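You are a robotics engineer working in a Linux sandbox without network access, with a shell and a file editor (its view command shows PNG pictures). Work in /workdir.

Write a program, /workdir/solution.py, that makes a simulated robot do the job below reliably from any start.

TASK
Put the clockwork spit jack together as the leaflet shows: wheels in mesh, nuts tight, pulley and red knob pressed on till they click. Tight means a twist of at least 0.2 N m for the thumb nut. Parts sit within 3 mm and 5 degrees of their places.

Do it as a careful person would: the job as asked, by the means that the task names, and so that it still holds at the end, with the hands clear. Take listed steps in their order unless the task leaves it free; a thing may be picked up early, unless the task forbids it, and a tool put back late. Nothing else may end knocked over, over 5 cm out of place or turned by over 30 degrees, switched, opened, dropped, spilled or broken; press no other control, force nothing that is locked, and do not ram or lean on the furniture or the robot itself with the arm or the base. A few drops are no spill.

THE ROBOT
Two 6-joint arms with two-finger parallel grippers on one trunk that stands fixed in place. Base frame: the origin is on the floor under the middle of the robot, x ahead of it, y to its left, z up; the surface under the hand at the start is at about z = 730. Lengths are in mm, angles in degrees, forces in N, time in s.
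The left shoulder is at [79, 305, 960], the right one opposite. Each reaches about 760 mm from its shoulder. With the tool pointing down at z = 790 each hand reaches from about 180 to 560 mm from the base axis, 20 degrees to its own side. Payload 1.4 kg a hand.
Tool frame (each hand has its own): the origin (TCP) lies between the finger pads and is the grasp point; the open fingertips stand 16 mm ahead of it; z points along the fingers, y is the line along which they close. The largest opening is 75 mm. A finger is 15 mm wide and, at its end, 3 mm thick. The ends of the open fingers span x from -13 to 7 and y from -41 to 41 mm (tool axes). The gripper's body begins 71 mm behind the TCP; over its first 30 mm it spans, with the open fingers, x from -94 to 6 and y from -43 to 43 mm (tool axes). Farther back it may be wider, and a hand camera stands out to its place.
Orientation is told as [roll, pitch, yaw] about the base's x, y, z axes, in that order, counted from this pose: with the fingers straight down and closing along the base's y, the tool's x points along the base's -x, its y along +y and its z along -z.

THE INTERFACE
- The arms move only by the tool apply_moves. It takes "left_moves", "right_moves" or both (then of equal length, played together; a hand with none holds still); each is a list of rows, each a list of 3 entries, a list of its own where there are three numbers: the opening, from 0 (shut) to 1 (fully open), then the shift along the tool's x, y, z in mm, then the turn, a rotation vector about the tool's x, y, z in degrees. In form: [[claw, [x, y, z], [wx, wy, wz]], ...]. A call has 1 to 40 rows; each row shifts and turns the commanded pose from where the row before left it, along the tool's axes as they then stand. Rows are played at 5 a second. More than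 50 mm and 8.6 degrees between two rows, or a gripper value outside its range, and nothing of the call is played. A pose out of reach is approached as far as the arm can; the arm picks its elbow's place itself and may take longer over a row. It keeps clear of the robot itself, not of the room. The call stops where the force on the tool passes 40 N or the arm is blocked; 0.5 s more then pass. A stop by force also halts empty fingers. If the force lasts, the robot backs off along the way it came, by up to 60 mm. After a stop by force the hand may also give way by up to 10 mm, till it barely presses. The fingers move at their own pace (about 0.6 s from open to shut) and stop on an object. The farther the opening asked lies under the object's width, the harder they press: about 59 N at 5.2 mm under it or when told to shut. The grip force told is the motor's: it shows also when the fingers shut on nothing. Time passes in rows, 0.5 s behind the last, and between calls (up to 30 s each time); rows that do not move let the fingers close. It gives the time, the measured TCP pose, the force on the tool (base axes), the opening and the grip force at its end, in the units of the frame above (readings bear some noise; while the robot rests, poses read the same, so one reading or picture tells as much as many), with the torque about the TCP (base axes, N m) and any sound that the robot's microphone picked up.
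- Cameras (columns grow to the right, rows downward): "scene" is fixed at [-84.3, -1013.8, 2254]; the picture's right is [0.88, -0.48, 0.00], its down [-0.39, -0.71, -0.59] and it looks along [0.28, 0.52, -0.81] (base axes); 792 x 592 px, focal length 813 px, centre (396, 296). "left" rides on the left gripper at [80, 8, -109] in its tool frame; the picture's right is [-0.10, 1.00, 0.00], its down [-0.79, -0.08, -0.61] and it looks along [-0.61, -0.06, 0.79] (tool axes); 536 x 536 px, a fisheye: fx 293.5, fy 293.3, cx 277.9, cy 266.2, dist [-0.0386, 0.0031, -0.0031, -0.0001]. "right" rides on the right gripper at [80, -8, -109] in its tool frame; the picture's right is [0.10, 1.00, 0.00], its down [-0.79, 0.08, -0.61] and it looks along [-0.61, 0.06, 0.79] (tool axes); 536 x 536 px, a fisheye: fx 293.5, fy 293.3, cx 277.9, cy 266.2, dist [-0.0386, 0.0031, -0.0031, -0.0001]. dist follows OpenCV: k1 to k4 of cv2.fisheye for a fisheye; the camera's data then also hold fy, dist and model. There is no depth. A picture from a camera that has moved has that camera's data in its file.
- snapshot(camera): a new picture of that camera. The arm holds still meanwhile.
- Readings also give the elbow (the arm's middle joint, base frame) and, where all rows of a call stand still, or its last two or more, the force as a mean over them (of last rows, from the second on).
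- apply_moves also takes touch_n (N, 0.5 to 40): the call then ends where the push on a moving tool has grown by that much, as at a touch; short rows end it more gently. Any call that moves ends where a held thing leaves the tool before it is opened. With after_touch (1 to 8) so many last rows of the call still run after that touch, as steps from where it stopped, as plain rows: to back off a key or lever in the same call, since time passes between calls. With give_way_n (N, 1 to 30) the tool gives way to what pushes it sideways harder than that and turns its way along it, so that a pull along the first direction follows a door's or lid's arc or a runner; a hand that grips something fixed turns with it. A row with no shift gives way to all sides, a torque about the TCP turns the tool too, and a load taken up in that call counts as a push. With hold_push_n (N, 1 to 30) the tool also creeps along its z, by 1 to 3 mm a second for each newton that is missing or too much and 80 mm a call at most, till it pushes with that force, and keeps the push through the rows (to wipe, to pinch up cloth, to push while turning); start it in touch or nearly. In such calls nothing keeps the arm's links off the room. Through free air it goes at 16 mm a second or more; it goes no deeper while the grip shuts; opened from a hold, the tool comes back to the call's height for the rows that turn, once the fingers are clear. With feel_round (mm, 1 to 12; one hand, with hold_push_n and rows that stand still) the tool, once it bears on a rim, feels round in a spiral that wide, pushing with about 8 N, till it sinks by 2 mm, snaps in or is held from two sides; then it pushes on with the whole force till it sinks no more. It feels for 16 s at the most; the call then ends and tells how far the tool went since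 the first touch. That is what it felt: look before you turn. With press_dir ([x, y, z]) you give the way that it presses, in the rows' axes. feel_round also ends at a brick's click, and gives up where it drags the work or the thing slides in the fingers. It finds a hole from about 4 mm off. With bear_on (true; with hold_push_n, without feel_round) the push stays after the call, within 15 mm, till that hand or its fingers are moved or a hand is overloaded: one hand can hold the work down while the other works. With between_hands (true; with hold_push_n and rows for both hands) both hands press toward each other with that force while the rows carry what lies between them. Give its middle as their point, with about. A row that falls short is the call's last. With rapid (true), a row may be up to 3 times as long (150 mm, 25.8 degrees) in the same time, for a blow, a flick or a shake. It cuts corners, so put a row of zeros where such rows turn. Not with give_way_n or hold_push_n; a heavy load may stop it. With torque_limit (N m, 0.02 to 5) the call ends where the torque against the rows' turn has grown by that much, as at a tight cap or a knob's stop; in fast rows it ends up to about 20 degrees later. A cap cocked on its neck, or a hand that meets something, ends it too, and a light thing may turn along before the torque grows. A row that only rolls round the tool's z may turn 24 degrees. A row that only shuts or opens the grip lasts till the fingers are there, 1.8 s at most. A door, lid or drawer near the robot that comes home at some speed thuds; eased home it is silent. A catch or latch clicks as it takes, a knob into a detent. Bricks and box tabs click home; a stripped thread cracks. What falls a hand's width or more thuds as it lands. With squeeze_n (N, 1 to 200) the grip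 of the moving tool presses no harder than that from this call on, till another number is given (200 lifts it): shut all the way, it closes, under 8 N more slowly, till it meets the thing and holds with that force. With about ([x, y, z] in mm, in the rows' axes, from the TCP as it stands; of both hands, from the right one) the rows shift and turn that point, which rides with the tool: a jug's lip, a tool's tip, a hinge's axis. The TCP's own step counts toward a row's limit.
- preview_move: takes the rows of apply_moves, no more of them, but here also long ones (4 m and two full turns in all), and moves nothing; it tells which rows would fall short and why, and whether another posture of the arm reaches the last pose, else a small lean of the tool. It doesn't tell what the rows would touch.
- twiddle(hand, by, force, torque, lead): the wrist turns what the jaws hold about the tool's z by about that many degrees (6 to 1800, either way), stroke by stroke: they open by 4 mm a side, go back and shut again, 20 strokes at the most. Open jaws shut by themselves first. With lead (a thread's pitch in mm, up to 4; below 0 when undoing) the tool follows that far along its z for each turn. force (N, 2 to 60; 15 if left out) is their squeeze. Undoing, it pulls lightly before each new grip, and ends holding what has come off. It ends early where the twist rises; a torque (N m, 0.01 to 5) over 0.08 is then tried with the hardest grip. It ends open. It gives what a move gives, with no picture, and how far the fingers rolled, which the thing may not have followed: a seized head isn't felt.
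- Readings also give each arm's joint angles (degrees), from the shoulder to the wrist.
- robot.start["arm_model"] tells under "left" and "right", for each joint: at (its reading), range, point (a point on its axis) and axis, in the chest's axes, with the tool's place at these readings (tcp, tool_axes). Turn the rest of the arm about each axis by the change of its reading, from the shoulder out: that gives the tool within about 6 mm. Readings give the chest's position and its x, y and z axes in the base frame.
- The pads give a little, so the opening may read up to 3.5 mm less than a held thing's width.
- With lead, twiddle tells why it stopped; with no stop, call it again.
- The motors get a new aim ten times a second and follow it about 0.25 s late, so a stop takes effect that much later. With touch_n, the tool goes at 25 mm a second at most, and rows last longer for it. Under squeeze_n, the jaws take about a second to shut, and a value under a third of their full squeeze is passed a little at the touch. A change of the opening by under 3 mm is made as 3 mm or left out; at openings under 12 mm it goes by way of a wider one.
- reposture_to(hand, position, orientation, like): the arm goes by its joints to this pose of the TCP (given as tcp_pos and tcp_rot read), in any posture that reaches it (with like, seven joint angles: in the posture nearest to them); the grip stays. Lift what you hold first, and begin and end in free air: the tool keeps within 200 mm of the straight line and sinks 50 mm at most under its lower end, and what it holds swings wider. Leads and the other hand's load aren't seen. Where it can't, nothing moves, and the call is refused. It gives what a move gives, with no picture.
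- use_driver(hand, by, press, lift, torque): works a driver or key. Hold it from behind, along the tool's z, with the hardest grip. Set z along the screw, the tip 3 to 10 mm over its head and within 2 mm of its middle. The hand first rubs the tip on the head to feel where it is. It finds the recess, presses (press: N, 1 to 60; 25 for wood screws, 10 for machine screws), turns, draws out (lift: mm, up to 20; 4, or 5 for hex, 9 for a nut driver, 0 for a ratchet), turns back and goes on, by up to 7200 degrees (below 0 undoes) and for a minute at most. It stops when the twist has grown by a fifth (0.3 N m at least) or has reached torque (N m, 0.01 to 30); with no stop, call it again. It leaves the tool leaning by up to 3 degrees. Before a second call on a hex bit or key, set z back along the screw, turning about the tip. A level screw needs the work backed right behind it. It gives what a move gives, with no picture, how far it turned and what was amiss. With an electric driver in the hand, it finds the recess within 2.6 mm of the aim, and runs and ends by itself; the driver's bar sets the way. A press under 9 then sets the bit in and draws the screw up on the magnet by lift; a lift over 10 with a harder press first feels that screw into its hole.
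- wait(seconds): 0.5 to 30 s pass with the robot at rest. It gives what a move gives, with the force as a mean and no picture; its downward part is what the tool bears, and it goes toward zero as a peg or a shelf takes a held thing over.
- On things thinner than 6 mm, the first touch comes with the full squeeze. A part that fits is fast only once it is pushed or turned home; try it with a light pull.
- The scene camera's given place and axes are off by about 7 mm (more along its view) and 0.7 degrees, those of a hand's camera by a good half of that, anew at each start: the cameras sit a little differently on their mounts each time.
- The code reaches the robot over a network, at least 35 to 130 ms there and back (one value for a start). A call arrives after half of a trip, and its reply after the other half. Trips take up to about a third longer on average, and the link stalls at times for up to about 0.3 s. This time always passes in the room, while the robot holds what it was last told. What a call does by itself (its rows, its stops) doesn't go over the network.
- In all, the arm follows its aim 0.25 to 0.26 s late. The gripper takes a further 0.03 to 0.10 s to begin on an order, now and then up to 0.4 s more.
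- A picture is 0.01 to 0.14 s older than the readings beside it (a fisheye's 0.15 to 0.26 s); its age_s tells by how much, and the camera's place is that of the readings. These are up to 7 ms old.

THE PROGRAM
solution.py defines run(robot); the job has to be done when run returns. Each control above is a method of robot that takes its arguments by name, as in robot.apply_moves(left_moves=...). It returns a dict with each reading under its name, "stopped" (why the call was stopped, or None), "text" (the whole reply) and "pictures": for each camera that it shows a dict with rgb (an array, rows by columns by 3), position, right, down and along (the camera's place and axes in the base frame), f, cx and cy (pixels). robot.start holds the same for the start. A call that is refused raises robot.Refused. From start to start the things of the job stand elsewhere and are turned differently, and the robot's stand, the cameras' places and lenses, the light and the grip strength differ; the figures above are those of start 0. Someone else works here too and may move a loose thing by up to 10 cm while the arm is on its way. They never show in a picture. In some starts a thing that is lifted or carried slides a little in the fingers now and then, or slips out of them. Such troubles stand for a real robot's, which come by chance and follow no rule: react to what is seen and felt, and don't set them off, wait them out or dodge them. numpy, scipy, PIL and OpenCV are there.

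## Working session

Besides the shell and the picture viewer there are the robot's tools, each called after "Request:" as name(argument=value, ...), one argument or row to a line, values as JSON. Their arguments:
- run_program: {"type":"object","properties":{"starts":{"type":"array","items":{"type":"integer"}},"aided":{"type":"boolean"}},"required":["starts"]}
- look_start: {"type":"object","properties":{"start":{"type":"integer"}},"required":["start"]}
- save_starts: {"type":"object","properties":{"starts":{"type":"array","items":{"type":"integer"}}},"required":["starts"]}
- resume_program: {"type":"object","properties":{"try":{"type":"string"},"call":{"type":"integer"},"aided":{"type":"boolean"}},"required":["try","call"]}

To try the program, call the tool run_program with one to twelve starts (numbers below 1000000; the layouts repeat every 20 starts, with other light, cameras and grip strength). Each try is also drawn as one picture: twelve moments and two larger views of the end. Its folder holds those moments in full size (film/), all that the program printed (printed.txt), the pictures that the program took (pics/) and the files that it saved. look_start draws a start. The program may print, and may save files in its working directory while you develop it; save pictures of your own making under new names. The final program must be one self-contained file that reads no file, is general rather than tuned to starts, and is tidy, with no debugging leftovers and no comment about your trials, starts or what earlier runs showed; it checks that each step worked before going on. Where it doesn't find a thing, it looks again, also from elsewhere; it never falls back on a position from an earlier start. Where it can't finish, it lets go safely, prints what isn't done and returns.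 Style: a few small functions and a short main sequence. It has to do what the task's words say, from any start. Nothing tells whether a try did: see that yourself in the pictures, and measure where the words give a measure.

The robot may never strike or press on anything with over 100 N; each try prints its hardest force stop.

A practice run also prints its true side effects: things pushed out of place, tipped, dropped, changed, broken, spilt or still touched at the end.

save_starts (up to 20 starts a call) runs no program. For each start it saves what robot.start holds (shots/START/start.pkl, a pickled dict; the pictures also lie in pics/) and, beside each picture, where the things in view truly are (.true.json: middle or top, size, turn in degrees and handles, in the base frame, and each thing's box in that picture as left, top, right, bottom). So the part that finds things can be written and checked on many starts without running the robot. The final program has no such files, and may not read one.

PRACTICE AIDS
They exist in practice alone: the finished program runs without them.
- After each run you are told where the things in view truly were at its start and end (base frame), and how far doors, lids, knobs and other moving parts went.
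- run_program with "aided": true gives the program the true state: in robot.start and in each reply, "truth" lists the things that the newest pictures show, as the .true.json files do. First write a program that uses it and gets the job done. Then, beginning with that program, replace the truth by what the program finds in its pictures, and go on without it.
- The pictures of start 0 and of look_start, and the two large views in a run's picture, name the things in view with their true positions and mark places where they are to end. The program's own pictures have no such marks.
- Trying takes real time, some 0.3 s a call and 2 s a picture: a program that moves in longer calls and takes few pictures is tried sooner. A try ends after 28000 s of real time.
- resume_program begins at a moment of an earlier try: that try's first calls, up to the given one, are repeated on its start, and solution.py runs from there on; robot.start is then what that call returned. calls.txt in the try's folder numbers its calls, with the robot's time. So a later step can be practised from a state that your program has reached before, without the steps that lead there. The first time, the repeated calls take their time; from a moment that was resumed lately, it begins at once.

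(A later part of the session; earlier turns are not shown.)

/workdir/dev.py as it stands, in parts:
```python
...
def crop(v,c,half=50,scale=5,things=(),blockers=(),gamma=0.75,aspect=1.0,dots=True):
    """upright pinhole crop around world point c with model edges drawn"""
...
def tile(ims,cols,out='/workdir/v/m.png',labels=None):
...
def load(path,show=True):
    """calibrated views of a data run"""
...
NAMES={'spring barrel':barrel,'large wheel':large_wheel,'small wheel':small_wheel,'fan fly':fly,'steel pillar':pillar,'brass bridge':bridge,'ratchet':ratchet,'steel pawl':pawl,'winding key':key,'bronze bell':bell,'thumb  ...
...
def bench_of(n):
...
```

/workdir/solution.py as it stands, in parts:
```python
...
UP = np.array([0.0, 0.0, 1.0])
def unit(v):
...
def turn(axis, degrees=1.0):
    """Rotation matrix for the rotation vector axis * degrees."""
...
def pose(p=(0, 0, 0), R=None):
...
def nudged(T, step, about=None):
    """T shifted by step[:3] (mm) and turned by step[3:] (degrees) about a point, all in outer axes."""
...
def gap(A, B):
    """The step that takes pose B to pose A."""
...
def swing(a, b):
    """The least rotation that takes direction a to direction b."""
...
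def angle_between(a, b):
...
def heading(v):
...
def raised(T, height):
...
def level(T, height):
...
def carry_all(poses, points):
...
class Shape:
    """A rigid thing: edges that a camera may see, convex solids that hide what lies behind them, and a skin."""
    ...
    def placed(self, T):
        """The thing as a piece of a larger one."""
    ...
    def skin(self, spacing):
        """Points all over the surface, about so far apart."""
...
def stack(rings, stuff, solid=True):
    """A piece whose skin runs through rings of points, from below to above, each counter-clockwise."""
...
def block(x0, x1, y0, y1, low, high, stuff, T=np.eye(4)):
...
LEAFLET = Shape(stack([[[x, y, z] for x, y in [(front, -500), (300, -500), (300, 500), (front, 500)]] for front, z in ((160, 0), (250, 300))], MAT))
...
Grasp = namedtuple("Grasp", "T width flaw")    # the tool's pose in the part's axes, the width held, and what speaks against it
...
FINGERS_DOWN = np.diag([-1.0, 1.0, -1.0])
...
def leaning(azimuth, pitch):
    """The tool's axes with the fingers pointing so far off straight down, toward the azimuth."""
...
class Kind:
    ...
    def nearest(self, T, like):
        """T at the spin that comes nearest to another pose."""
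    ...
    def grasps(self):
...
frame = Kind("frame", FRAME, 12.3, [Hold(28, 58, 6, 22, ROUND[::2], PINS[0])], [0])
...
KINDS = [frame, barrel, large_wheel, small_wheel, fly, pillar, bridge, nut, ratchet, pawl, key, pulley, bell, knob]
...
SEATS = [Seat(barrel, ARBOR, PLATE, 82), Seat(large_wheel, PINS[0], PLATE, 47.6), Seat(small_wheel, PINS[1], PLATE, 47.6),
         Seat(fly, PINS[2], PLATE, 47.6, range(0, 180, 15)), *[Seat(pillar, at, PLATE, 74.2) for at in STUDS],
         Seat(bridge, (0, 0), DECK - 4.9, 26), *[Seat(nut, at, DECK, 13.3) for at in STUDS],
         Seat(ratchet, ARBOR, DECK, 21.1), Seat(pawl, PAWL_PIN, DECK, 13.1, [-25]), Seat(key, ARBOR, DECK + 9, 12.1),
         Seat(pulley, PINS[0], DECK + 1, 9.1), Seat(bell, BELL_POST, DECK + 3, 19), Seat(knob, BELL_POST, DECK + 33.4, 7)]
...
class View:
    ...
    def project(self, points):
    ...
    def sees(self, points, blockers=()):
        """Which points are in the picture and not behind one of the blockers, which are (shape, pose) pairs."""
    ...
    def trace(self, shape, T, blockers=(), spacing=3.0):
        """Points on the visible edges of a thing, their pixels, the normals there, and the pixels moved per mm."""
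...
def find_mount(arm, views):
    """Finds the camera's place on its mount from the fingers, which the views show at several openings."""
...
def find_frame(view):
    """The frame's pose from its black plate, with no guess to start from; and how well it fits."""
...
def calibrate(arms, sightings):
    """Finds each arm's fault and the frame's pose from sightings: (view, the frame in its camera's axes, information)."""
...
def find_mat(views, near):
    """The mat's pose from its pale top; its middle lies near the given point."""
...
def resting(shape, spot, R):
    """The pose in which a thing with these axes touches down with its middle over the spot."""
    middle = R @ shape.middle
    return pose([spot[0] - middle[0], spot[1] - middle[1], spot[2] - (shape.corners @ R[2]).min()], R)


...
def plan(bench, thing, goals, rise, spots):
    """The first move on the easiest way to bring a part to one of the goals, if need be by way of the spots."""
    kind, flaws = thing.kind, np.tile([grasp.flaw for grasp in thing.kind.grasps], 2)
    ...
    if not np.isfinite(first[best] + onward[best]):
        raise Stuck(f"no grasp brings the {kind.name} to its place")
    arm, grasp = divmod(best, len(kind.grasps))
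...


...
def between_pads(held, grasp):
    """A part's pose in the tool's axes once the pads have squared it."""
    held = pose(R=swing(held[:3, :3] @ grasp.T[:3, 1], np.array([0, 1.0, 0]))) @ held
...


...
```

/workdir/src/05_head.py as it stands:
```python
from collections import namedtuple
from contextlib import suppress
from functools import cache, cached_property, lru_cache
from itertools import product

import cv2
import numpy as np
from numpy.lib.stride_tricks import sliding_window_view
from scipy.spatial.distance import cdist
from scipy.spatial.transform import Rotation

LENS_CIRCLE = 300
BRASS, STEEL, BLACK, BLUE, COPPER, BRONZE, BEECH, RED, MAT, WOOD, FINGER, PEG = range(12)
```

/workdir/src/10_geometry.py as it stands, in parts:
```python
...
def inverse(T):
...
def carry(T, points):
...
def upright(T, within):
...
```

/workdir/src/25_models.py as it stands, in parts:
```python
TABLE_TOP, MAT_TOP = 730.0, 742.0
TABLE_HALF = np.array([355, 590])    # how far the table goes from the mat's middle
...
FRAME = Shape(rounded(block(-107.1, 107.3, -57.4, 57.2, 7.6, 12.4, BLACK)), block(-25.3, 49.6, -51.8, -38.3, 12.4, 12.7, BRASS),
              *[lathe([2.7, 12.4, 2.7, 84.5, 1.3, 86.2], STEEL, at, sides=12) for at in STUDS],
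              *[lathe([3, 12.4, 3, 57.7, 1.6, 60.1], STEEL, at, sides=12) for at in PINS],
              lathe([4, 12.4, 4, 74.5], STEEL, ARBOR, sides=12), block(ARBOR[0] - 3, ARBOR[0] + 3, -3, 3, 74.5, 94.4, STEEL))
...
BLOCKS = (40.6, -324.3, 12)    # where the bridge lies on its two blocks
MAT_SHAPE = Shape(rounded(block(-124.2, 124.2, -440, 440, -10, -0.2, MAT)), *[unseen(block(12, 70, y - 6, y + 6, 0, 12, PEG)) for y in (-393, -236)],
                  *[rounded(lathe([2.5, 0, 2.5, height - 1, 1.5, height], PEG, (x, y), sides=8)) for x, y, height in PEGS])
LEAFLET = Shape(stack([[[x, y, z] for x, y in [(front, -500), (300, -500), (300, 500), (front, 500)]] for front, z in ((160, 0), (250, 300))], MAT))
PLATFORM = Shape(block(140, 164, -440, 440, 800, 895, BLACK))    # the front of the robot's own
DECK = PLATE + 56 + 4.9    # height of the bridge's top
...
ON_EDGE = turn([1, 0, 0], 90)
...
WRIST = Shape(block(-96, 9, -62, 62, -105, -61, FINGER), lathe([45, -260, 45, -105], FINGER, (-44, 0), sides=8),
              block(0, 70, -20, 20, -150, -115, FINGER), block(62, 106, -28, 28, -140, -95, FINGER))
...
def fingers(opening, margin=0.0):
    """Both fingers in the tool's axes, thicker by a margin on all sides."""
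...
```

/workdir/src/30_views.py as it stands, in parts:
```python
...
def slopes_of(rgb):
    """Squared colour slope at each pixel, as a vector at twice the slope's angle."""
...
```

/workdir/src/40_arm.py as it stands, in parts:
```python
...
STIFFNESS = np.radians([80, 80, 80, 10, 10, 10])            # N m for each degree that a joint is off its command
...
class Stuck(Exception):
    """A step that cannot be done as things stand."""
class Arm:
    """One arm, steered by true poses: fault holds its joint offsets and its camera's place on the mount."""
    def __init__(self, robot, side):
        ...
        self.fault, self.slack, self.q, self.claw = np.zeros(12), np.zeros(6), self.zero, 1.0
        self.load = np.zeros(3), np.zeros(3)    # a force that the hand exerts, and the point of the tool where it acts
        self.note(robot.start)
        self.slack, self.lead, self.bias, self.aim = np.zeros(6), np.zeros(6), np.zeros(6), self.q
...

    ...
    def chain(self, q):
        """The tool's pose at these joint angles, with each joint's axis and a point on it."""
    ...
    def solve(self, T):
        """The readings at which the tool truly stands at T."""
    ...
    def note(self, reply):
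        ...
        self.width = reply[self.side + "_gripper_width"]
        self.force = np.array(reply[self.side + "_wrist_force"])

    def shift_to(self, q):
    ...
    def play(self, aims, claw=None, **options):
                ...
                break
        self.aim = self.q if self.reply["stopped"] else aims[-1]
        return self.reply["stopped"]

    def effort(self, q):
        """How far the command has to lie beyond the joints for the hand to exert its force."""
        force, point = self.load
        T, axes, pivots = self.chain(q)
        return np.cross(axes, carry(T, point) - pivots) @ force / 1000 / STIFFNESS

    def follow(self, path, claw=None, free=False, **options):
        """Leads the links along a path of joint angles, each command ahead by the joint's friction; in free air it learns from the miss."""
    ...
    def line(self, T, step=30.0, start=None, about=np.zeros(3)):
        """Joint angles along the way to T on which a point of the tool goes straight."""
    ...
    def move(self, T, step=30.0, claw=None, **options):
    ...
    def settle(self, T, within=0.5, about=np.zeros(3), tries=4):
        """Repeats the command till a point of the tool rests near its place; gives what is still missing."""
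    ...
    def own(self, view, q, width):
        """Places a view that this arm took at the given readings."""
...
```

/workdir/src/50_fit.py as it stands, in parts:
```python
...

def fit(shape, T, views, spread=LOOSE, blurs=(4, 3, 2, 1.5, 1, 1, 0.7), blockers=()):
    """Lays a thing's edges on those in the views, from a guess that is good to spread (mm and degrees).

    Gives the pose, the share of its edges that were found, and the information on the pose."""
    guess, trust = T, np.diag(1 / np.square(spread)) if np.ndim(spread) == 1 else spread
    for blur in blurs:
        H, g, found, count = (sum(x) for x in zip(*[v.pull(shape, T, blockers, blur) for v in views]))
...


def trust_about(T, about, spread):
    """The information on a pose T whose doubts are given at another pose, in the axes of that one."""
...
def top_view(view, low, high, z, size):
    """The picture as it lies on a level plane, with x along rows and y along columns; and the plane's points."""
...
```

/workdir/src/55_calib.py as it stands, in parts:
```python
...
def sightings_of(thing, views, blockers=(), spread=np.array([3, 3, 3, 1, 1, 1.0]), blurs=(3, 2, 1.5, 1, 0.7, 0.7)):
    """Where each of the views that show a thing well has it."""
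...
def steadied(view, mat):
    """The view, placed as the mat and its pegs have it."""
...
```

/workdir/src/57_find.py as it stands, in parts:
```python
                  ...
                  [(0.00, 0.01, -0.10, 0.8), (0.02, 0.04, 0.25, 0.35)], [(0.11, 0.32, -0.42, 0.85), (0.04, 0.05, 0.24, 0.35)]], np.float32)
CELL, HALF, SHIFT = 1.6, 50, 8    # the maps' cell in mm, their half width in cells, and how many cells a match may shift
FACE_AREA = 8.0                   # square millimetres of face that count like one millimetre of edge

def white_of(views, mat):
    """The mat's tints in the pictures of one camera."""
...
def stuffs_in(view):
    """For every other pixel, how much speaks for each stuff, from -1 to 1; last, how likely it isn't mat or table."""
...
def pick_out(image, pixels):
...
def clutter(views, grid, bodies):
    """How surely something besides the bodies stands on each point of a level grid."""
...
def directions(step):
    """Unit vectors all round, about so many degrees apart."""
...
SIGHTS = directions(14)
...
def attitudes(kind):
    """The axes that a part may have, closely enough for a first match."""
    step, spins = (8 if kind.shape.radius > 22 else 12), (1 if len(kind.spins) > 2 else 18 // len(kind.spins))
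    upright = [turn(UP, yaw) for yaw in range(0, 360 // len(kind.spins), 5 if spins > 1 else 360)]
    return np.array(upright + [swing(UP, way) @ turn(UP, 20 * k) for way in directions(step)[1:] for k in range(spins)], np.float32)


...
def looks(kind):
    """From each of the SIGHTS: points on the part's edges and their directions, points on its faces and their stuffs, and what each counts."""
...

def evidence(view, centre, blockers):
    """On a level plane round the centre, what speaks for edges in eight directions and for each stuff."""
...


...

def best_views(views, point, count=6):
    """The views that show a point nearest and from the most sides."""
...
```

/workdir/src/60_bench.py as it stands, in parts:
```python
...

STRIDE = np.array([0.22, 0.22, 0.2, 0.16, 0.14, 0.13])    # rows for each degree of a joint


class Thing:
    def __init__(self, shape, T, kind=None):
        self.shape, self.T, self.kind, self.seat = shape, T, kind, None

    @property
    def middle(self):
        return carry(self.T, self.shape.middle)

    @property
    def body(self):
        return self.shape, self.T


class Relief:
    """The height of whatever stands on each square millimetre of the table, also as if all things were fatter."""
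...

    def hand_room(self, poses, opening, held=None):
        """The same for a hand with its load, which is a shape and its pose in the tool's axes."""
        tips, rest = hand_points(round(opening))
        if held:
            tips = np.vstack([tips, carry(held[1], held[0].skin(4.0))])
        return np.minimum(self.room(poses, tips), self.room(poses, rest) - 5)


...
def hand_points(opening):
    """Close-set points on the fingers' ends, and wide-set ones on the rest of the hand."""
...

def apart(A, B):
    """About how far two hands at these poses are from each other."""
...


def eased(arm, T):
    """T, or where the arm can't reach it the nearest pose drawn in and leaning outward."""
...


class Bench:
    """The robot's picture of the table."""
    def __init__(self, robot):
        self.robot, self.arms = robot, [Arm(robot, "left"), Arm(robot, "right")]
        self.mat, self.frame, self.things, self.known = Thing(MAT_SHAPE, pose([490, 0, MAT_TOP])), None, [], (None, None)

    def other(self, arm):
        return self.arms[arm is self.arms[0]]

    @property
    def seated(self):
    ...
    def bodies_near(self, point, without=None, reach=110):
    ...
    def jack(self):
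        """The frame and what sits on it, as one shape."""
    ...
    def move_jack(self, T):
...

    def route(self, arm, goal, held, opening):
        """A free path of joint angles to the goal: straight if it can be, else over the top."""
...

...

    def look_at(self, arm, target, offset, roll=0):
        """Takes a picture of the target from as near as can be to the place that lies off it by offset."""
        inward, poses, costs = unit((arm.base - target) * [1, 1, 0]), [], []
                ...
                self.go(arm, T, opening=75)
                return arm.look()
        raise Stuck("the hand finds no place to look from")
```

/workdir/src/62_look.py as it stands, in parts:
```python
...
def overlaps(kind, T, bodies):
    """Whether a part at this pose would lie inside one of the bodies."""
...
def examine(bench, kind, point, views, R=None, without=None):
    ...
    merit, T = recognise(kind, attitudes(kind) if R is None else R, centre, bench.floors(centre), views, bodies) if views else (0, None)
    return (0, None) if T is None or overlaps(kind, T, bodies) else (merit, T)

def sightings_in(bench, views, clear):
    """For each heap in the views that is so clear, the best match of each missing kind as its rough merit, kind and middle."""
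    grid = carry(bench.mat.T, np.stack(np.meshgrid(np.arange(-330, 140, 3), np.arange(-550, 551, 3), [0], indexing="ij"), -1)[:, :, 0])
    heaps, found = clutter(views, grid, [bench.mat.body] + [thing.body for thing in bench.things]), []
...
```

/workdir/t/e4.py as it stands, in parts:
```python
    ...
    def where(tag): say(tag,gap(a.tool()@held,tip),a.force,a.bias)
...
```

```bash
sleep 100; cd /workdir; cat v/o0.txt v/o1.txt
```

```text
0 85s 16 [] barr 235 whee 161 bell 229 key 189 pull 156 pill 127 pill 133 fly 114 nut 124 nut 101 nut 104 pawl 88 whee 61 pill 57(d337 T89/0) ratc 46 knob 54
2 73s 19 [] barr 235 bell 212 fly 126 whee 147 key 137 pill 110 whee 88 nut 99 nut 84 pill 90 pill 60 nut 54 pull 53(d-1 T32/?) ratc 40 pawl 32(d279 T53/0) knob 37
4 72s 16 [] barr 237 bell 154 pill 150 whee 120 whee 100 pull 128 nut 118 pill 72 nut 113 key 112 ratc 66 nut 95 fly 78 pill 56 pawl 60 knob 72
6 69s 16 [] barr 243 bell 193 whee 130 pull 147 pill 123 pill 136 nut 95 fly 104 pill 108 nut 97 nut 99 whee 82 key 94 ratc 58 pawl 55 knob 63
8 80s 16 [] barr 284 bell 230 key 169 pill 137 fly 120 pill 125 pull 121 whee 106 whee 99 pill 103 nut 98 nut 113 nut 87 ratc 61 pawl 58 knob 49(d-1 T99/?)
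10 55s 16 [] bell 244 barr 244 whee 115 pill 124 whee 100 key 115 pill 127 pull 120 nut 103 nut 95 pill 103 fly 67 ratc 47 nut 42 pawl 44 knob 22
12 98s 18 [] barr 276 bell 179 whee 121 fly 143 pull 145 whee 97 pill 112 nut 116 pill 119 key 115 nut 60 nut 79 pill 54 ratc 54 knob 71 pawl 49
14 62s 16 [] bell 224 barr 236 whee 107 pill 117 pill 121 whee 91 key 96 nut 92 nut 78 fly 69 pull 59(d-1 T31/?) nut 82 ratc 63 pawl 60 pill 56 knob 51
16 81s 16 [] barr 256 bell 175 fly 131 pill 133 whee 102 pill 130 whee 95 pull 113 nut 92 pawl 80 pill 75 key 64 ratc 59 knob 63 nut 32(d6 T92/90) nut 27
18 71s 16 [] barr 234 bell 226 pull 166 fly 102 pill 116 whee 87 key 97 pill 101 whee 94 nut 100 nut 101 nut 83 pill 63 pawl 56 ratc 44 knob 56
1 56s 16 [] bell 194 barr 271 key 151 whee 93 pill 130 pull 134 nut 107 fly 76 nut 100 pill 66 pill 65(d457 T86/0) whee 67 nut 73 pawl 69 ratc 44 knob 69
3 60s 17 [] barr 273 bell 199 pill 136 fly 123 pill 122 whee 99 whee 86 nut 98 key 96 nut 78 pill 54(d100 T88/0) pawl 50 pull 50(d-1 T40/?) nut 44 knob 47 ratc 20
5 85s 21 [] barr 217 bell 175 fly 115 whee 85 pill 89 whee 74 pill 98 pill 69(d281 T98/0) nut 81 nut 66 pawl 71 key 64 knob 51 ratc 30 pull 25 nut 21(d2 T85/90)
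7 64s 16 [] bell 228 barr 201 pull 171 whee 125 pill 148 whee 102(d3 T0/0) pill 114 fly 130 nut 111 nut 95 key 100 pill 86 ratc 87(d3 T0/0) pawl 54 knob 64 nut 24
9 58s 16 [] barr 241 bell 190 pill 137 fly 111 whee 80 nut 108 pill 79 nut 87 key 88 whee 63 ratc 56 pawl 44 nut 45 pull 52 knob 58 pill 40
11 78s 16 [] barr 298 bell 189 fly 151 whee 157 whee 104 nut 124 ratc 90 pill 95 pull 97 nut 106 key 83 nut 99 pill 89 pill 83 pawl 47(d2 T15/0) knob 60
13 67s 16 [] barr 266 bell 238 pill 143 pull 158 fly 119 whee 121 pill 108 whee 78 pill 94 nut 102 nut 81 key 83 pawl 75 nut 59 ratc 46 knob 46
15 75s 16 [] barr 213 bell 229 fly 131 key 140 pill 139 whee 121 pill 119 pull 101 nut 108 nut 79 nut 86 pill 73 whee 54 ratc 56 pawl 54 knob 73
17 99s 17 [] bell 197 barr 244 fly 115 pill 139 whee 110 key 133 pill 115 pill 120 whee 82 nut 91 ratc 77 nut 66 pawl 53 pull 40 nut 40 knob 67
19 93s 16 [] barr 295 bell 190 fly 145 whee 123 whee 117 pill 138 key 122 pill 136 nut 103 nut 82 pill 65(d406 T89/0) pawl 69 nut 56 pull 52 knob 66 ratc 26
```

```bash
cd /workdir; cat > _t.py <<'E'
exec(open('dev.py').read())
ims=[];labs=[]; K={k.name:k for k in KINDS}
for n in range(20):
    B,V,th=bench_of(n)
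    for name,T in pickle.load(open(f'v/S{n}.pkl','rb'))[2:]:
        k=K[name]; c=carry(T,k.shape.middle); d=min([np.linalg.norm((t['c']-c)[:2]) for t in th if t['kind'] is k] or [-1])
        if d>5 or (d<0 and not upright(T,3)) or (n==11 and k is pawl):
            vs=best_views(V,c); print(n,name,carry(inverse(B.mat.T),c))
            ims.append(np.hstack([crop(v,c,45,1.9,[(k.shape,T)] if i else [])[:170,:170] for i,v in enumerate([vs[0],vs[1]])])); labs.append(f'{n} {name[:6]}')
tile(ims,4,labels=labs)
E
python3 _t.py
```

```text
Traceback (most recent call last):
  File "/workdir/_t.py", line 2, in <module>
    ims=[];labs=[]; K={k.name:k for k in KINDS}
                                         ^^^^^
NameError: name 'KINDS' is not defined. Did you mean: 'PINS'?
```

View /workdir/v/m.png

```text
The path /workdir/v/m.png does not exist. Please provide a valid path.
```

```bash
cd /workdir; cat >> dev.py <<'E'
K={k.name:k for k in NAMES.values()}
E
sed -i 's/; K={k.name:k for k in KINDS}//' _t.py; python3 _t.py
```

```text
0 pillar [153.91  68.9   -3.83]
1 pillar [ 166.72 -137.23   -2.33]
2 pulley [-134.32 -384.81    0.65]
2 pawl [153.78 101.5   -5.46]
3 pillar [153.63 194.82  -3.93]
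3 pulley [-131.89 -336.04    1.81]
5 pillar [149.   -66.05  -0.96]
8 red knob [-121.28 -483.36   -4.33]
11 pawl [-137.12  190.76   -6.93]
14 pulley [-135.64 -191.95    1.29]
16 thumb nut [ -54.79 -463.11   -1.07]
19 pillar [ 154.82 -167.77   -2.96]
```

View /workdir/v/m.png

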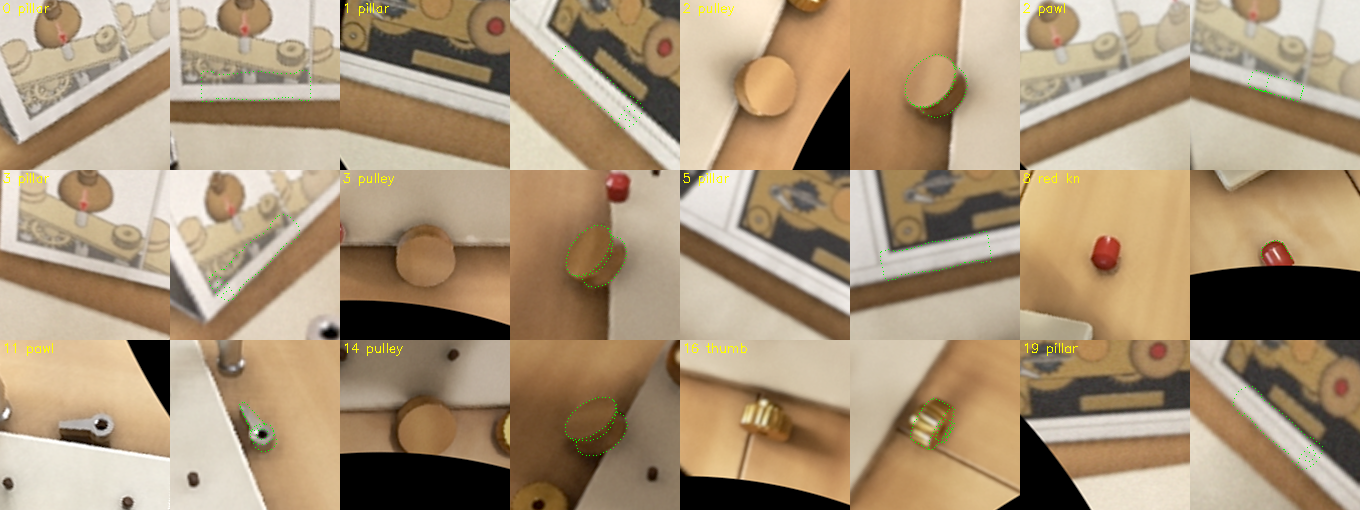

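```bash
cd /workdir; export OMP_NUM_THREADS=1 OPENBLAS_NUM_THREADS=1; python3 - <<'E'
exec(open('dev.py').read())
P=[]
for n in range(20):
    F,frT,M=pickle.load(open(f'v/C{n}.pkl','rb'))
    for name,T in pickle.load(open(f'v/S{n}.pkl','rb'))[2:]: P.append((*carry(inverse(M),carry(T,K[name].shape.middle))[:2],n))
P=np.array(P); print(P[np.argsort(-P[:,0])[:16]].round().tolist()); print(P.min(0),P.max(0))
E
python3 - <<'E'
s=open('/workdir/src/62_look.py').read()
s=s.replace("np.arange(-330, 140, 3)","np.arange(-330, 140, 3)")
s=s.replace("    return (0, None) if T is None or overlaps(kind, T, bodies) else (merit, T)","    return (0, None) if T is None or overlaps(kind, T, bodies + [(LEAFLET, bench.mat.T)]) else (merit, T)")
open('/workdir/src/62_look.py','w').write(s)
E
grep -n LEAFLET src/*.py | cut -c1-220
```

```text
[[167.0, -137.0, 1.0], [155.0, -168.0, 19.0], [154.0, 69.0, 0.0], [154.0, 101.0, 2.0], [154.0, 195.0, 3.0], [149.0, -66.0, 5.0], [91.0, 246.0, 13.0], [91.0, 240.0, 6.0], [88.0, 299.0, 5.0], [88.0, 291.0, 17.0], [86.0, 303.0, 16.0], [85.0, 207.0, 7.0], [81.0, 310.0, 8.0], [78.0, 282.0, 11.0], [76.0, 300.0, 1.0], [75.0, 189.0, 10.0]]
[-166.72 -483.36    0.  ] [166.72 480.12  19.  ]
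src/25_models.py:16:LEAFLET = Shape(stack([[[x, y, z] for x, y in [(front, -500), (300, -500), (300, 500), (front, 500)]] for front, z in ((160, 0), (250, 300))], MAT))
src/60_bench.py:112:        things = [self.mat, Thing(LEAFLET, self.mat.T), Thing(PLATFORM, pose())] + [t for t in self.things if t is not without]
src/62_look.py:14:    return (0, None) if T is None or overlaps(kind, T, bodies + [(LEAFLET, bench.mat.T)]) else (merit, T)
```

```bash
cd /workdir; python3 - <<'E'
s=open('src/40_arm.py').read()
s=s.replace('''        self.load = np.zeros(3), np.zeros(3)    # a force that the hand exerts, and the point of the tool where it acts
''','''        self.thing, self.held, self.push = None, None, 0.0    # what the hand holds, its pose in the tool's axes, and a push on it
''')
s=s.replace('''    @property
    def empty(self):
        return self.width < 1.5
''','''    @property
    def part(self):
        """The pose of what the hand holds."""
        return self.tool() @ self.held

    @property
    def load(self):
        return self.thing and (self.thing.shape, self.held)
''')
s=s.replace('''        self.force = np.array(reply[self.side + "_wrist_force"])
''','''        self.force, self.torque = (np.array(reply[self.side + name]) for name in ("_wrist_force", "_torque"))
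''')
s=s.replace('''        self.aim = self.q if self.reply["stopped"] else aims[-1]
''','''        self.aim = self.q if self.reply["stopped"] else aims[-1]
        if self.thing and self.width < 1.2:
            raise Stuck(f"the {self.thing.kind.name} has slipped out of the fingers")
''')
s=s.replace('''        """How far the command has to lie beyond the joints for the hand to exert its force."""
        force, point = self.load
        T, axes, pivots = self.chain(q)
        return np.cross(axes, carry(T, point) - pivots) @ force / 1000 / STIFFNESS
''','''        """How far the command has to lie beyond the joints for the hand to bear its load and push it down."""
        if not self.thing:
            return 0
        T, axes, pivots = self.chain(q)
        middle, foot = carry(T @ self.held, [self.thing.shape.middle, np.zeros(3)])
        return np.cross(axes, self.thing.kind.weight * (middle - pivots) - self.push * (foot - pivots))[:, 2] / 1000 / STIFFNESS
''')
open('src/40_arm.py','w').write(s)

s=open('src/05_head.py').read()
s=s.replace("from scipy.spatial.distance import cdist\n","")
open('src/05_head.py','w').write(s)

s=open('src/50_fit.py').read()
s=s.replace("blockers=()):\n    \"\"\"Lays","blockers=(), start=None):\n    \"\"\"Lays")
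s=s.replace("    guess, trust = T, np.diag(1 / np.square(spread)) if np.ndim(spread) == 1 else spread\n",
"    guess, T = T, T if start is None else start\n    trust = np.diag(1 / np.square(spread)) if np.ndim(spread) == 1 else spread\n")
open('src/50_fit.py','w').write(s)

s=open('src/25_models.py').read()
s=s.replace("PLATFORM = Shape(","UNSEEN = Shape(block(250, 700, -700, 700, TABLE_TOP, 840, MAT))    # the room that things may take before they are found\nPLATFORM = Shape(")
open('src/25_models.py','w').write(s)

s=open('src/57_find.py').read()
a=s.index('def evidence('); b=s.index('def best_views(')
s=s[:a]+'''class Evidence:
    """What speaks in a view for edges in eight directions and for each stuff, on a level plane round a centre."""

    def __init__(self, view, centre, blockers, cell=1.6):
        self.eye, self.centre, self.cell = view.eye.astype(np.float32), centre, cell
        picture, grid = top_view(view, centre[:2] - (HALF + 0.25) * cell, centre[:2] + (HALF - 0.5) * cell, centre[2], cell / 2)
        slopes, grid, angles = slopes_of(picture), grid[::2, ::2] + [cell / 4, cell / 4, 0], np.arange(8) * np.pi / 4
        across = np.maximum(2 * slopes @ np.float32([np.cos(angles), -np.sin(angles)]) - np.linalg.norm(slopes, axis=2, keepdims=True), 0)
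        edges = cv2.resize(cv2.GaussianBlur(across / (across + 3.5 ** 2), (0, 0), 0.9), grid.shape[:2], interpolation=cv2.INTER_AREA)
        edges = 2 * (edges - 0.7 * cv2.GaussianBlur(edges, (0, 0), 2.5)) - 0.2
        free = view.sees((1.2 * grid - 0.2 * view.eye).reshape(-1, 3), blockers).reshape(*grid.shape[:2], 1)
        maps = np.dstack([60 * edges, 0.6 * pick_out(stuffs_in(view), view.project(grid) / 2)[..., :MAT]]) * free
        self.windows = sliding_window_view(maps.transpose(2, 0, 1).astype(np.int8, order="C"), (2 * SHIFT + 1,) * 2, (1, 2))

    def support(self, kind, poses):
        """For each pose and each level shift of it, how many millimetres of edge, or their worth in faces, bear it out."""
        poses = poses.astype(np.float32)
        R, eye, centre = poses[:, :3, :3], self.eye, self.centre
        sights = (np.einsum("nji,nj->ni", R, eye - poses[:, :3, 3]) - kind.shape.middle) @ SIGHTS.T
        points, along, stuff, worth = (column[sights.argmax(1)] for column in looks(kind))
        rays, along = carry_all(poses, points) - eye, along @ R.transpose(0, 2, 1)
        slant = rays[..., :2] / rays[..., 2:]
        cells = (eye[:2] + slant * (centre[2] - eye[2]) - centre[:2]) / self.cell + (HALF - SHIFT + 0.5)
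        cells = np.clip(cells, 0, 2 * (HALF - SHIFT) - 1).astype(int)
        along = along[..., :2] - slant[:, :along.shape[1]] * along[..., 2:]
        channel = np.c_[np.round(np.arctan2(along[..., 1], along[..., 0]) * 8 / np.pi) % 8, 8 + stuff].astype(int)
        parts = np.split(self.windows[channel, cells[..., 0], cells[..., 1]], [along.shape[1]], 1)
        return sum(part.sum(1, dtype=np.int16) * (worth[:, k, None, None] / 60) for k, part in enumerate(parts))


def cell_for(kind):
    return max(1.6, kind.shape.radius / 32)


def matches(kind, R, floors, clues):
    """The best few poses of a part that has one of the axes R and rests on one of the floors, with their support by the clues."""
    poses = np.tile(np.eye(4, dtype=np.float32), (len(floors), len(R), 1, 1))
    poses[..., :3, :3], poses[..., :2, 3] = R, clues[0].centre[:2] - (R @ kind.shape.middle)[:, :2]
    poses[..., 2, 3] = np.subtract.outer(floors, (R[:, 2] @ kind.shape.corners.T).min(1))
    poses, scores = poses.reshape(-1, 4, 4), 0
    for k, clue in enumerate(clues):
        scores = scores + np.concatenate([clue.support(kind, part) for part in np.array_split(poses, len(poses) // 300 + 1)])
        best = np.argsort(-scores.max((1, 2)))[:max(30, len(poses) // (4 if k else 1))]
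        poses, scores = poses[best], scores[best]
    shifts = np.transpose(np.unravel_index(scores.reshape(len(poses), -1).argmax(1), scores.shape[1:])) - SHIFT
    poses[:, :2, 3] += shifts * clues[0].cell
    return poses.astype(float), scores.max((1, 2)) / len(clues)


def recognise(kind, R, centre, floors, views, blockers):
    """How much speaks for a part near the centre, and its likeliest pose; R are the axes to begin from."""
    clues, guesses, best = [Evidence(view, centre, blockers, cell_for(kind)) for view in views], [], (0.0, None)
    for T in matches(kind, R, floors, clues)[0]:
        if all((np.array(kind.apart(T, other)) > (3, 20)).any() or upright(T, 1) != upright(other, 1) for other in guesses):
            guesses.append(T)
    for guess in guesses[:5] + [T for T in guesses[5:] if upright(T, 1)][:1]:
        tilt = 0.3 if upright(guess, 1) else 8 if len(views) > 1 else 2
        T, share, _ = fit(kind.shape, guess, views, np.array([3, 3, 0.7 + tilt / 10, tilt, tilt, 8]), (3, 2, 1.5, 1, 1, 1), blockers)
        borne = np.mean([clue.support(kind, T[None])[0, SHIFT, SHIFT] for clue in clues])
        usual = 1.15 if upright(guess, 1) else 1 if T[2, 2] > -0.3 or kind.flip is not None else 0.9
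        best = max(best, (share * borne * usual, kind.nearest(T, guess)), key=lambda b: b[0])
    return best


'''+s[b:]
s=s.replace("CELL, HALF, SHIFT = 1.6, 50, 8    # the maps' cell in mm, their half width in cells, and how many cells a match may shift\nFACE_AREA = 8.0                   #",
"HALF, SHIFT = 50, 8    # the maps' half width in cells, and how many cells a match may shift\nFACE_AREA = 8.0        #")
s=s.replace("""    return np.array(upright + [swing(UP, way) @ turn(UP, 20 * k) for way in directions(step)[1:] for k in range(spins)], np.float32)""",
"""    ways = [way for way in directions(step)[1:] if kind.weight < 3 and (kind.flip is None or way[2] > -0.1)]
    return np.array(standing + [swing(UP, way) @ turn(UP, 20 * k) for way in ways for k in range(spins)], np.float32)""").replace("    upright = [turn(UP, yaw)","    standing = [turn(UP, yaw)")
open('src/57_find.py','w').write(s)

s=open('src/60_bench.py').read()
a=s.index('def apart('); b=s.index('def eased(')
s=s[:a]+s[b:]
s=s.replace('''    def hand_room(self, poses, opening, held=None):
        """The same for a hand with its load, which is a shape and its pose in the tool's axes."""
        tips, rest = hand_points(round(opening))
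        if held:
            tips = np.vstack([tips, carry(held[1], held[0].skin(4.0))])
        return np.minimum(self.room(poses, tips), self.room(poses, rest) - 5)
''','''    def hand_room(self, poses, opening, load=None):
        """The same for a hand with its load, which is a shape and its pose in the tool's axes."""
        tips, rest = hand_points(round(opening))
        if load:
            tips = np.vstack([tips, carry(load[1], load[0].skin(4.0))])
        return np.minimum(self.room(poses, tips), self.room(poses, rest) - 5)

    def rise(self, shape, T):
        """How far a thing at this pose has to go up to hang clear of everything."""
        points = carry(T, shape.skin(2.0))
        return max(20, (self.tops[2][self.cells(points)] - points[:, 2]).max() + 8)
''')
a=s.index('    def route('); b=s.index('    def look_at(')
s=s[:a]+'''    def route(self, arm, goal, opening):
        """A free path of joint angles to the goal: straight if it is near, else over the top."""
        relief, here = self.relief(), arm.tool()
        need = min(14, *relief.hand_room(np.array([here, goal]), opening, arm.load) - 1.0)
        outline = np.vstack([fingers(75).corners, *([carry(arm.held, arm.thing.shape.corners)] if arm.thing else [])])
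        safe = SAFE_HEIGHT * (np.linalg.norm((goal - here)[:2, 3]) > 50)
        perch = pose(arm.base + [330, 0, 40], leaning(0, 25))
        for between, height in product(([], [perch]), (safe, 840, 870, 900, 930, 970)):
            try:
                over = [eased(arm, raised(T, max(0, height - carry(T, outline)[:, 2].min()))) for T in (here, goal)]
                stops = [arm.joints, *arm.line(over[0], start=here)][:1 if over[0][2, 3] < here[2, 3] + 1 else None]
                stops += [arm.solve(T) for T in between + over[1:]] + (arm.line(goal, start=over[1]) if over[1][2, 3] > goal[2, 3] + 1 else [])
            except Stuck:
                continue
            path = [q for a, b in zip(stops, stops[1:]) for q in np.linspace(a, b, int(np.abs(b - a) @ STRIDE) + 2)[1:]]
            poses = np.array([arm.tool(q) for a, b in zip(stops[:1] + path, path) for q in ((2 * a + b) / 3, (a + 2 * b) / 3, b)])
            if relief.hand_room(poses, opening, arm.load).min() >= need:
                return path
        raise Stuck("there is no free way for the hand")

    def travel(self, arm, goal, opening=None):
        for _ in range(3):
            path = self.route(arm, goal, max(arm.width, opening or 0))
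            arm.follow(path + path[-1:], None if opening is None else opening / 75, free=True)
            if np.linalg.norm(gap(arm.tool(), goal) * [1, 1, 1, 3, 3, 3]) < 25:
                return
        raise Stuck("the arm doesn't get to its place")

    def park(self, arm):
        """Takes a hand out of the other's way, if it isn't there."""
        side = np.sign(arm.base[1])
        goal = pose([300, side * 470, 930], leaning(side * 20, 10))
        if np.linalg.norm(gap(arm.tool(), goal)) > 30:
            self.travel(arm, goal)

    def go(self, arm, goal, opening=None):
        """Takes a hand to the goal through free air."""
        self.park(self.arms[arm is self.arms[0]])
        self.travel(arm, goal, opening)

'''+s[b:]
s=s.replace('''    def other(self, arm):
        return self.arms[arm is self.arms[0]]

''','')
s=s.replace("# rows for each degree of a joint\n","# rows for each degree of a joint\nSAFE_HEIGHT = 822    # over any loose part\n")
s=s.replace('''        """Takes a picture of the target from as near as can be to the place that lies off it by offset."""''',
'''        """A list with a picture of the target, taken as near as can be to the place that lies off it by offset; empty if there is none."""''')
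s=s.replace("                return arm.look()\n        raise Stuck(\"the hand finds no place to look from\")","                return [arm.look()]\n        return []")
s=s.replace("self.shape, self.T, self.kind, self.seat = shape, T, kind, None","self.shape, self.T, self.kind, self.seat, self.sure = shape, T, kind, None, False")
s=s.replace("        self.robot, self.arms = robot, [Arm(robot, \"left\"), Arm(robot, \"right\")]","        self.arms = [Arm(robot, \"left\"), Arm(robot, \"right\")]")
s=s.replace("self.mat, self.frame, self.things, self.known = Thing(MAT_SHAPE, pose([490, 0, MAT_TOP])), None, [], (None, None)",
"self.mat, self.frame = Thing(MAT_SHAPE, pose([490, 0, MAT_TOP])), Thing(FRAME, None, frame)\n        self.things, self.known = [Thing(UNSEEN, pose())], (None, None)")
s=s.replace('''    @property
    def missing(self):''','''    @property
    def loose(self):
        return [thing for thing in self.things if not thing.seat and thing is not self.frame]

    @property
    def missing(self):''')
open('src/60_bench.py','w').write(s)
E
cat > src/62_look.py <<'E'
# ---------------------------------------------------------------- finding things

SURE, LIKELY = 30, 14    # merits of a match
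ROUND_FRAME = [((-120, 120, 250), -60), ((-220, 0, 200), 0), ((-100, -60, 260), 60), ((-40, 200, 230), 60), ((-200, 150, 330), -30), ((-60, 40, 240), -90)]


def overlaps(kind, T, bodies):
    """Whether a part at this pose would lie inside one of the bodies."""
    points = carry(T, kind.shape.skin(4.0))
    return any((shape.distance(carry(inverse(B), points)) < -1).mean() > 0.08 for shape, B in bodies)


def examine(bench, kind, point, views):
    """How much speaks for a part that lies anyhow near a point, and its pose."""
    views, bodies = best_views(views, point), bench.bodies_near(point)
    floors = [MAT_TOP + BLOCKS[2]] * (kind is bridge) + bench.floors(point)
    merit, T = recognise(kind, attitudes(kind), point, floors, views, bodies) if views else (0, None)
    if T is None or overlaps(kind, T, bodies) or carry(inverse(bench.mat.T) @ T, kind.shape.middle)[0] > MAT_SHAPE.corners[:, 0].max() + 5:
        return 0, None
    return merit, T if kind.flip is None else kind.nearest(T, pose())


def confirm(bench, thing, views):
    """How much speaks for a thing lying about as it did, and its pose now."""
    R = np.array([turn(UP, angle) @ thing.T[:3, :3] for angle in (0, -5, 5, -10, 10)])
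    merit, T = recognise(thing.kind, R, thing.middle, [carry(thing.T, thing.shape.corners)[:, 2].min()], views, bench.bodies_near(thing.middle, thing))
    return (0, None) if T is None else (merit, thing.kind.nearest(T, thing.T))


def guesses_from(bench, views, clear):
    """For each heap in the views that is so clear, the best match of each missing kind: its rough merit, kind and middle."""
    grid = carry(bench.mat.T, np.stack(np.meshgrid(np.arange(-330, 125, 3), np.arange(-550, 551, 3), [0], indexing="ij"), -1)[:, :, 0])
    heaps, found = clutter(views, grid, [bench.mat.body] + [thing.body for thing in bench.things]), []
    peaks = (heaps == cv2.dilate(heaps, np.ones((7, 7)))) & (heaps > clear)
    for centre in grid[1:-1, 1:-1][peaks[1:-1, 1:-1]] + 13 * UP:
        bodies = bench.bodies_near(centre)
        if all(shape.distance(carry(inverse(T), centre - np.outer([0, 6, 20], UP))).min() > 9 for shape, T in bodies):
            clues = [Evidence(view, centre, bodies) for view in best_views(views, centre)]
            for kind in bench.missing if clues else []:
                poses, scores = matches(kind, attitudes(kind), bench.floors(centre), clues)
                found.append((0.55 * scores[0], kind, carry(poses[0], kind.shape.middle)))
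    return found


def take_stock(bench, views, guesses, least):
    """Adds those of the missing parts that the views show near the guesses, the surest first."""
    queue = [(*guess, None, None) for guess in guesses]
    while queue := sorted((entry for entry in queue if entry[0] > least and entry[1] in bench.missing), key=lambda entry: entry[0]):
        merit, kind, point, T, neighbours = queue.pop()
        bodies = bench.bodies_near(point, reach=45)
        if neighbours == len(bodies):
            bench.things.append(Thing(kind.shape, T, kind))
            bench.things[-1].sure = upright(T, 2) and merit > SURE
            say('found', kind.name, round(merit), point, round(angle_between(T[:3, 2], UP)))
        elif all(shape.distance(carry(inverse(B), point[None]))[0] > 2 for shape, B in bodies):
            merit, T = examine(bench, kind, point, views)
            if T is not None:
                point = carry(T, kind.shape.middle)
                queue.append((merit, kind, point, T, len(bench.bodies_near(point, reach=45))))


def review(bench, views):
    """Forgets the loose parts that the views show to be gone."""
    for thing in bench.loose:
        near = [view for view in best_views(views, thing.middle, 4) if np.linalg.norm(view.eye - thing.middle) < 320]
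        if len(near) > 1 and sum(view.sees(thing.middle[None], bench.bodies_near(thing.middle, thing))[0] for view in near) > 1:
            merit = confirm(bench, thing, near)[0]
            say('review', thing.kind.name, round(merit))
            if merit < LIKELY:
                bench.things.remove(thing)


def survey(bench, depths):
    """Pictures of the whole length of the mat, at these distances beyond its middle."""
    views = []
    for arm in bench.arms[::-1]:
        side = np.sign(arm.base[1])
        for row, y in enumerate((70, 250, 430)):
            for column, x in enumerate(depths[::(-1) ** row]):
                for aside in (-100, 100)[::(-1) ** column]:
                    views += bench.look_at(arm, carry(bench.mat.T, [x, side * y, 0]), np.array([-60 if aside * x > 0 else 20, side * aside, 215]))
    return views


def look_round(bench, point, height):
    """Pictures of a place from four sides."""
    arm = min(bench.arms, key=lambda arm: np.linalg.norm(arm.base - point))
    outward = heading(point - arm.base)
    offsets = [turn(UP, outward + angle) @ [0.55 * height, 0, height] for angle in (30, 120, 210, 300)]
    return [view for offset in offsets for view in bench.look_at(arm, np.r_[point[:2], MAT_TOP], offset)]


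def inspect(bench, thing):
    """Looks closely at a part whose pose is in doubt."""
    views = look_round(bench, thing.middle, 165)
    bench.things.remove(thing)
    merit, T = examine(bench, thing.kind, thing.middle, views)
    if merit > LIKELY:
        merit, T = max((merit, T), examine(bench, thing.kind, carry(T, thing.shape.middle), views), key=lambda found: found[0])
    say('inspect', thing.kind.name, round(merit), T is not None and (thing.kind.apart(T, thing.T), round(angle_between(T[:3, 2], UP))))
    snap(views[0], thing.middle, thing.shape.radius + 25, [(thing.shape, thing.T if T is None else T)], f'inspect {merit:.0f}')
    if merit < LIKELY:
        bench.lost[thing.kind] = thing.middle
        raise Stuck(f"the {thing.kind.name} isn't where it was")
    thing.T, thing.sure = T, True
    bench.things.append(thing)


def search(bench, kind):
    """Looks for a part: round the place where it was lost, then all over the table."""
    views, count = [], len([thing for thing in bench.things if thing.kind is kind])
    stages = [(lambda: look_round(bench, bench.lost.pop(kind), 215), 0.5, SURE)] * (kind in bench.lost)
    for look, clear, least in stages + [(lambda: survey(bench, (-230, -100, 60)), 0.58, SURE), (list, 0.4, LIKELY)]:
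        views += look()
        review(bench, views)
        take_stock(bench, views, guesses_from(bench, views, clear), least)
        if len([thing for thing in bench.things if thing.kind is kind]) > count:
            return
    raise Stuck(f"a {kind.name} is nowhere to be seen")


def recalibrate(bench, views, sightings):
    calibrate(bench.arms, sightings)
    for view in views:
        view.arm.own(view, view.q, view.width)


def first_sight(bench):
    """Finds each camera's place on its mount, and about where the frame stands."""
    best = (None, 0.0)
    for x, y in (540, 60), (560, 220), (640, 0):
        for arm in bench.arms:
            side = np.sign(arm.base[1])
            for view in bench.look_at(arm, np.array([x, side * y, MAT_TOP]), np.array([-170, side * 120, 290])):
                arm.grip(15)
                find_mount(arm, [view, arm.look()])
                best = max(best, find_frame(arm.own(view, view.q, view.width)), key=lambda found: found[1])
        if best[1] > 0.4:
            return best[0][:3, 3]
    raise Stuck("the frame is nowhere to be seen")


def get_bearings(bench):
    """Calibrates the arms and their cameras on the frame and the mat, and takes stock of the parts."""
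    target, views = first_sight(bench) + 20 * UP, []
    for arm, (offset, roll) in product(bench.arms, ROUND_FRAME):
        side = np.sign(arm.base[1])
        views += bench.look_at(arm, target, np.multiply(offset, [1, side, 1]), roll * side)
    found = [(view, T, information) for view in views for T, share, information in [find_frame(view)] if share > 0.4]
    found = [(view, T, information) for view, T, information in found if sum(T[:3, 0] @ other[:3, 0] for _, other, _ in found) > 0]
    if len(found) < 4:
        raise Stuck("the frame doesn't show clearly")
    bench.frame.T = level(found[0][1], MAT_TOP)
    recalibrate(bench, views, [Sighting(view, bench.frame, inverse(view.T) @ T, information) for view, T, information in found])
    recalibrate(bench, views, sightings_of(bench.frame, views))
    bench.mat.T = find_mat(views, bench.frame.T[:3, 3])[0]
    views += survey(bench, (-100, 60))
    for _ in range(2):
        near = [view for view in views if np.linalg.norm(view.eye - bench.frame.middle) < 400]
        recalibrate(bench, views, sightings_of(bench.frame, near) + sightings_of(bench.mat, views, [bench.frame.body]))
    for arm in bench.arms:
        arm.white = white_of([view for view in views if view.arm is arm][-6:], bench.mat)
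    bench.things, views = [bench.frame], [steadied(view, bench.mat) for view in views]
    take_stock(bench, views, [(np.inf, bridge, carry(bench.mat.T, BLOCKS))], SURE)
    take_stock(bench, views, guesses_from(bench, views, 0.58), LIKELY)
E
python3 - <<'E'
s=open('/workdir/src/60_bench.py').read()
s=s.replace("self.things, self.known = [Thing(UNSEEN, pose())], (None, None)","self.things, self.lost, self.known = [Thing(UNSEEN, pose())], {}, (None, None)")
open('/workdir/src/60_bench.py','w').write(s)
E
cat > src/65_plan.py <<'E'
# ---------------------------------------------------------------- choosing grasps

Stop = namedtuple("Stop", "poses extra rise final")    # poses to put a part in next, and what each costs from there on
PICK_GAP, DROP_GAP = 13, 6    # by how much the fingers open wider than the part
TO_WRIST = unit(np.array([-44.0, 0, -215]))    # a push along this line doesn't bend the wrist
REGRASP = 4.0                 # what one more move costs


def hardship(arm, relief, grasps, poses, spare, rise, pushed=False, least=0.9):
    """How awkward each of the grasps is with the part at each of the poses."""
    tools = poses[None] @ np.array([grasp.T for grasp in grasps])[:, None]
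    cost = np.full(tools.shape[:2], np.inf)
    for width in {grasp.width for grasp in grasps}:
        ok = np.array([grasp.width == width for grasp in grasps])[:, None] & (tools[..., 2, 2] < -0.3) & (np.abs(tools[..., 2, 1]) < 0.55)
        ok[ok] = carry_all(tools[ok], WRIST.corners[::2])[..., 2].min(1) > TABLE_TOP + 6
        ease = np.minimum(arm.ease(tools[ok]), arm.ease(pose([0, 0, rise]) @ tools[ok]) + 2)
        ok[ok] = ease > 4
        ease, room, tool = ease[ease > 4], relief.hand_room(tools[ok], width + spare), tools[ok]
        aslant = (25 if pushed else 1) * (1 - (tool[:, 2, :3] @ TO_WRIST) ** 2)
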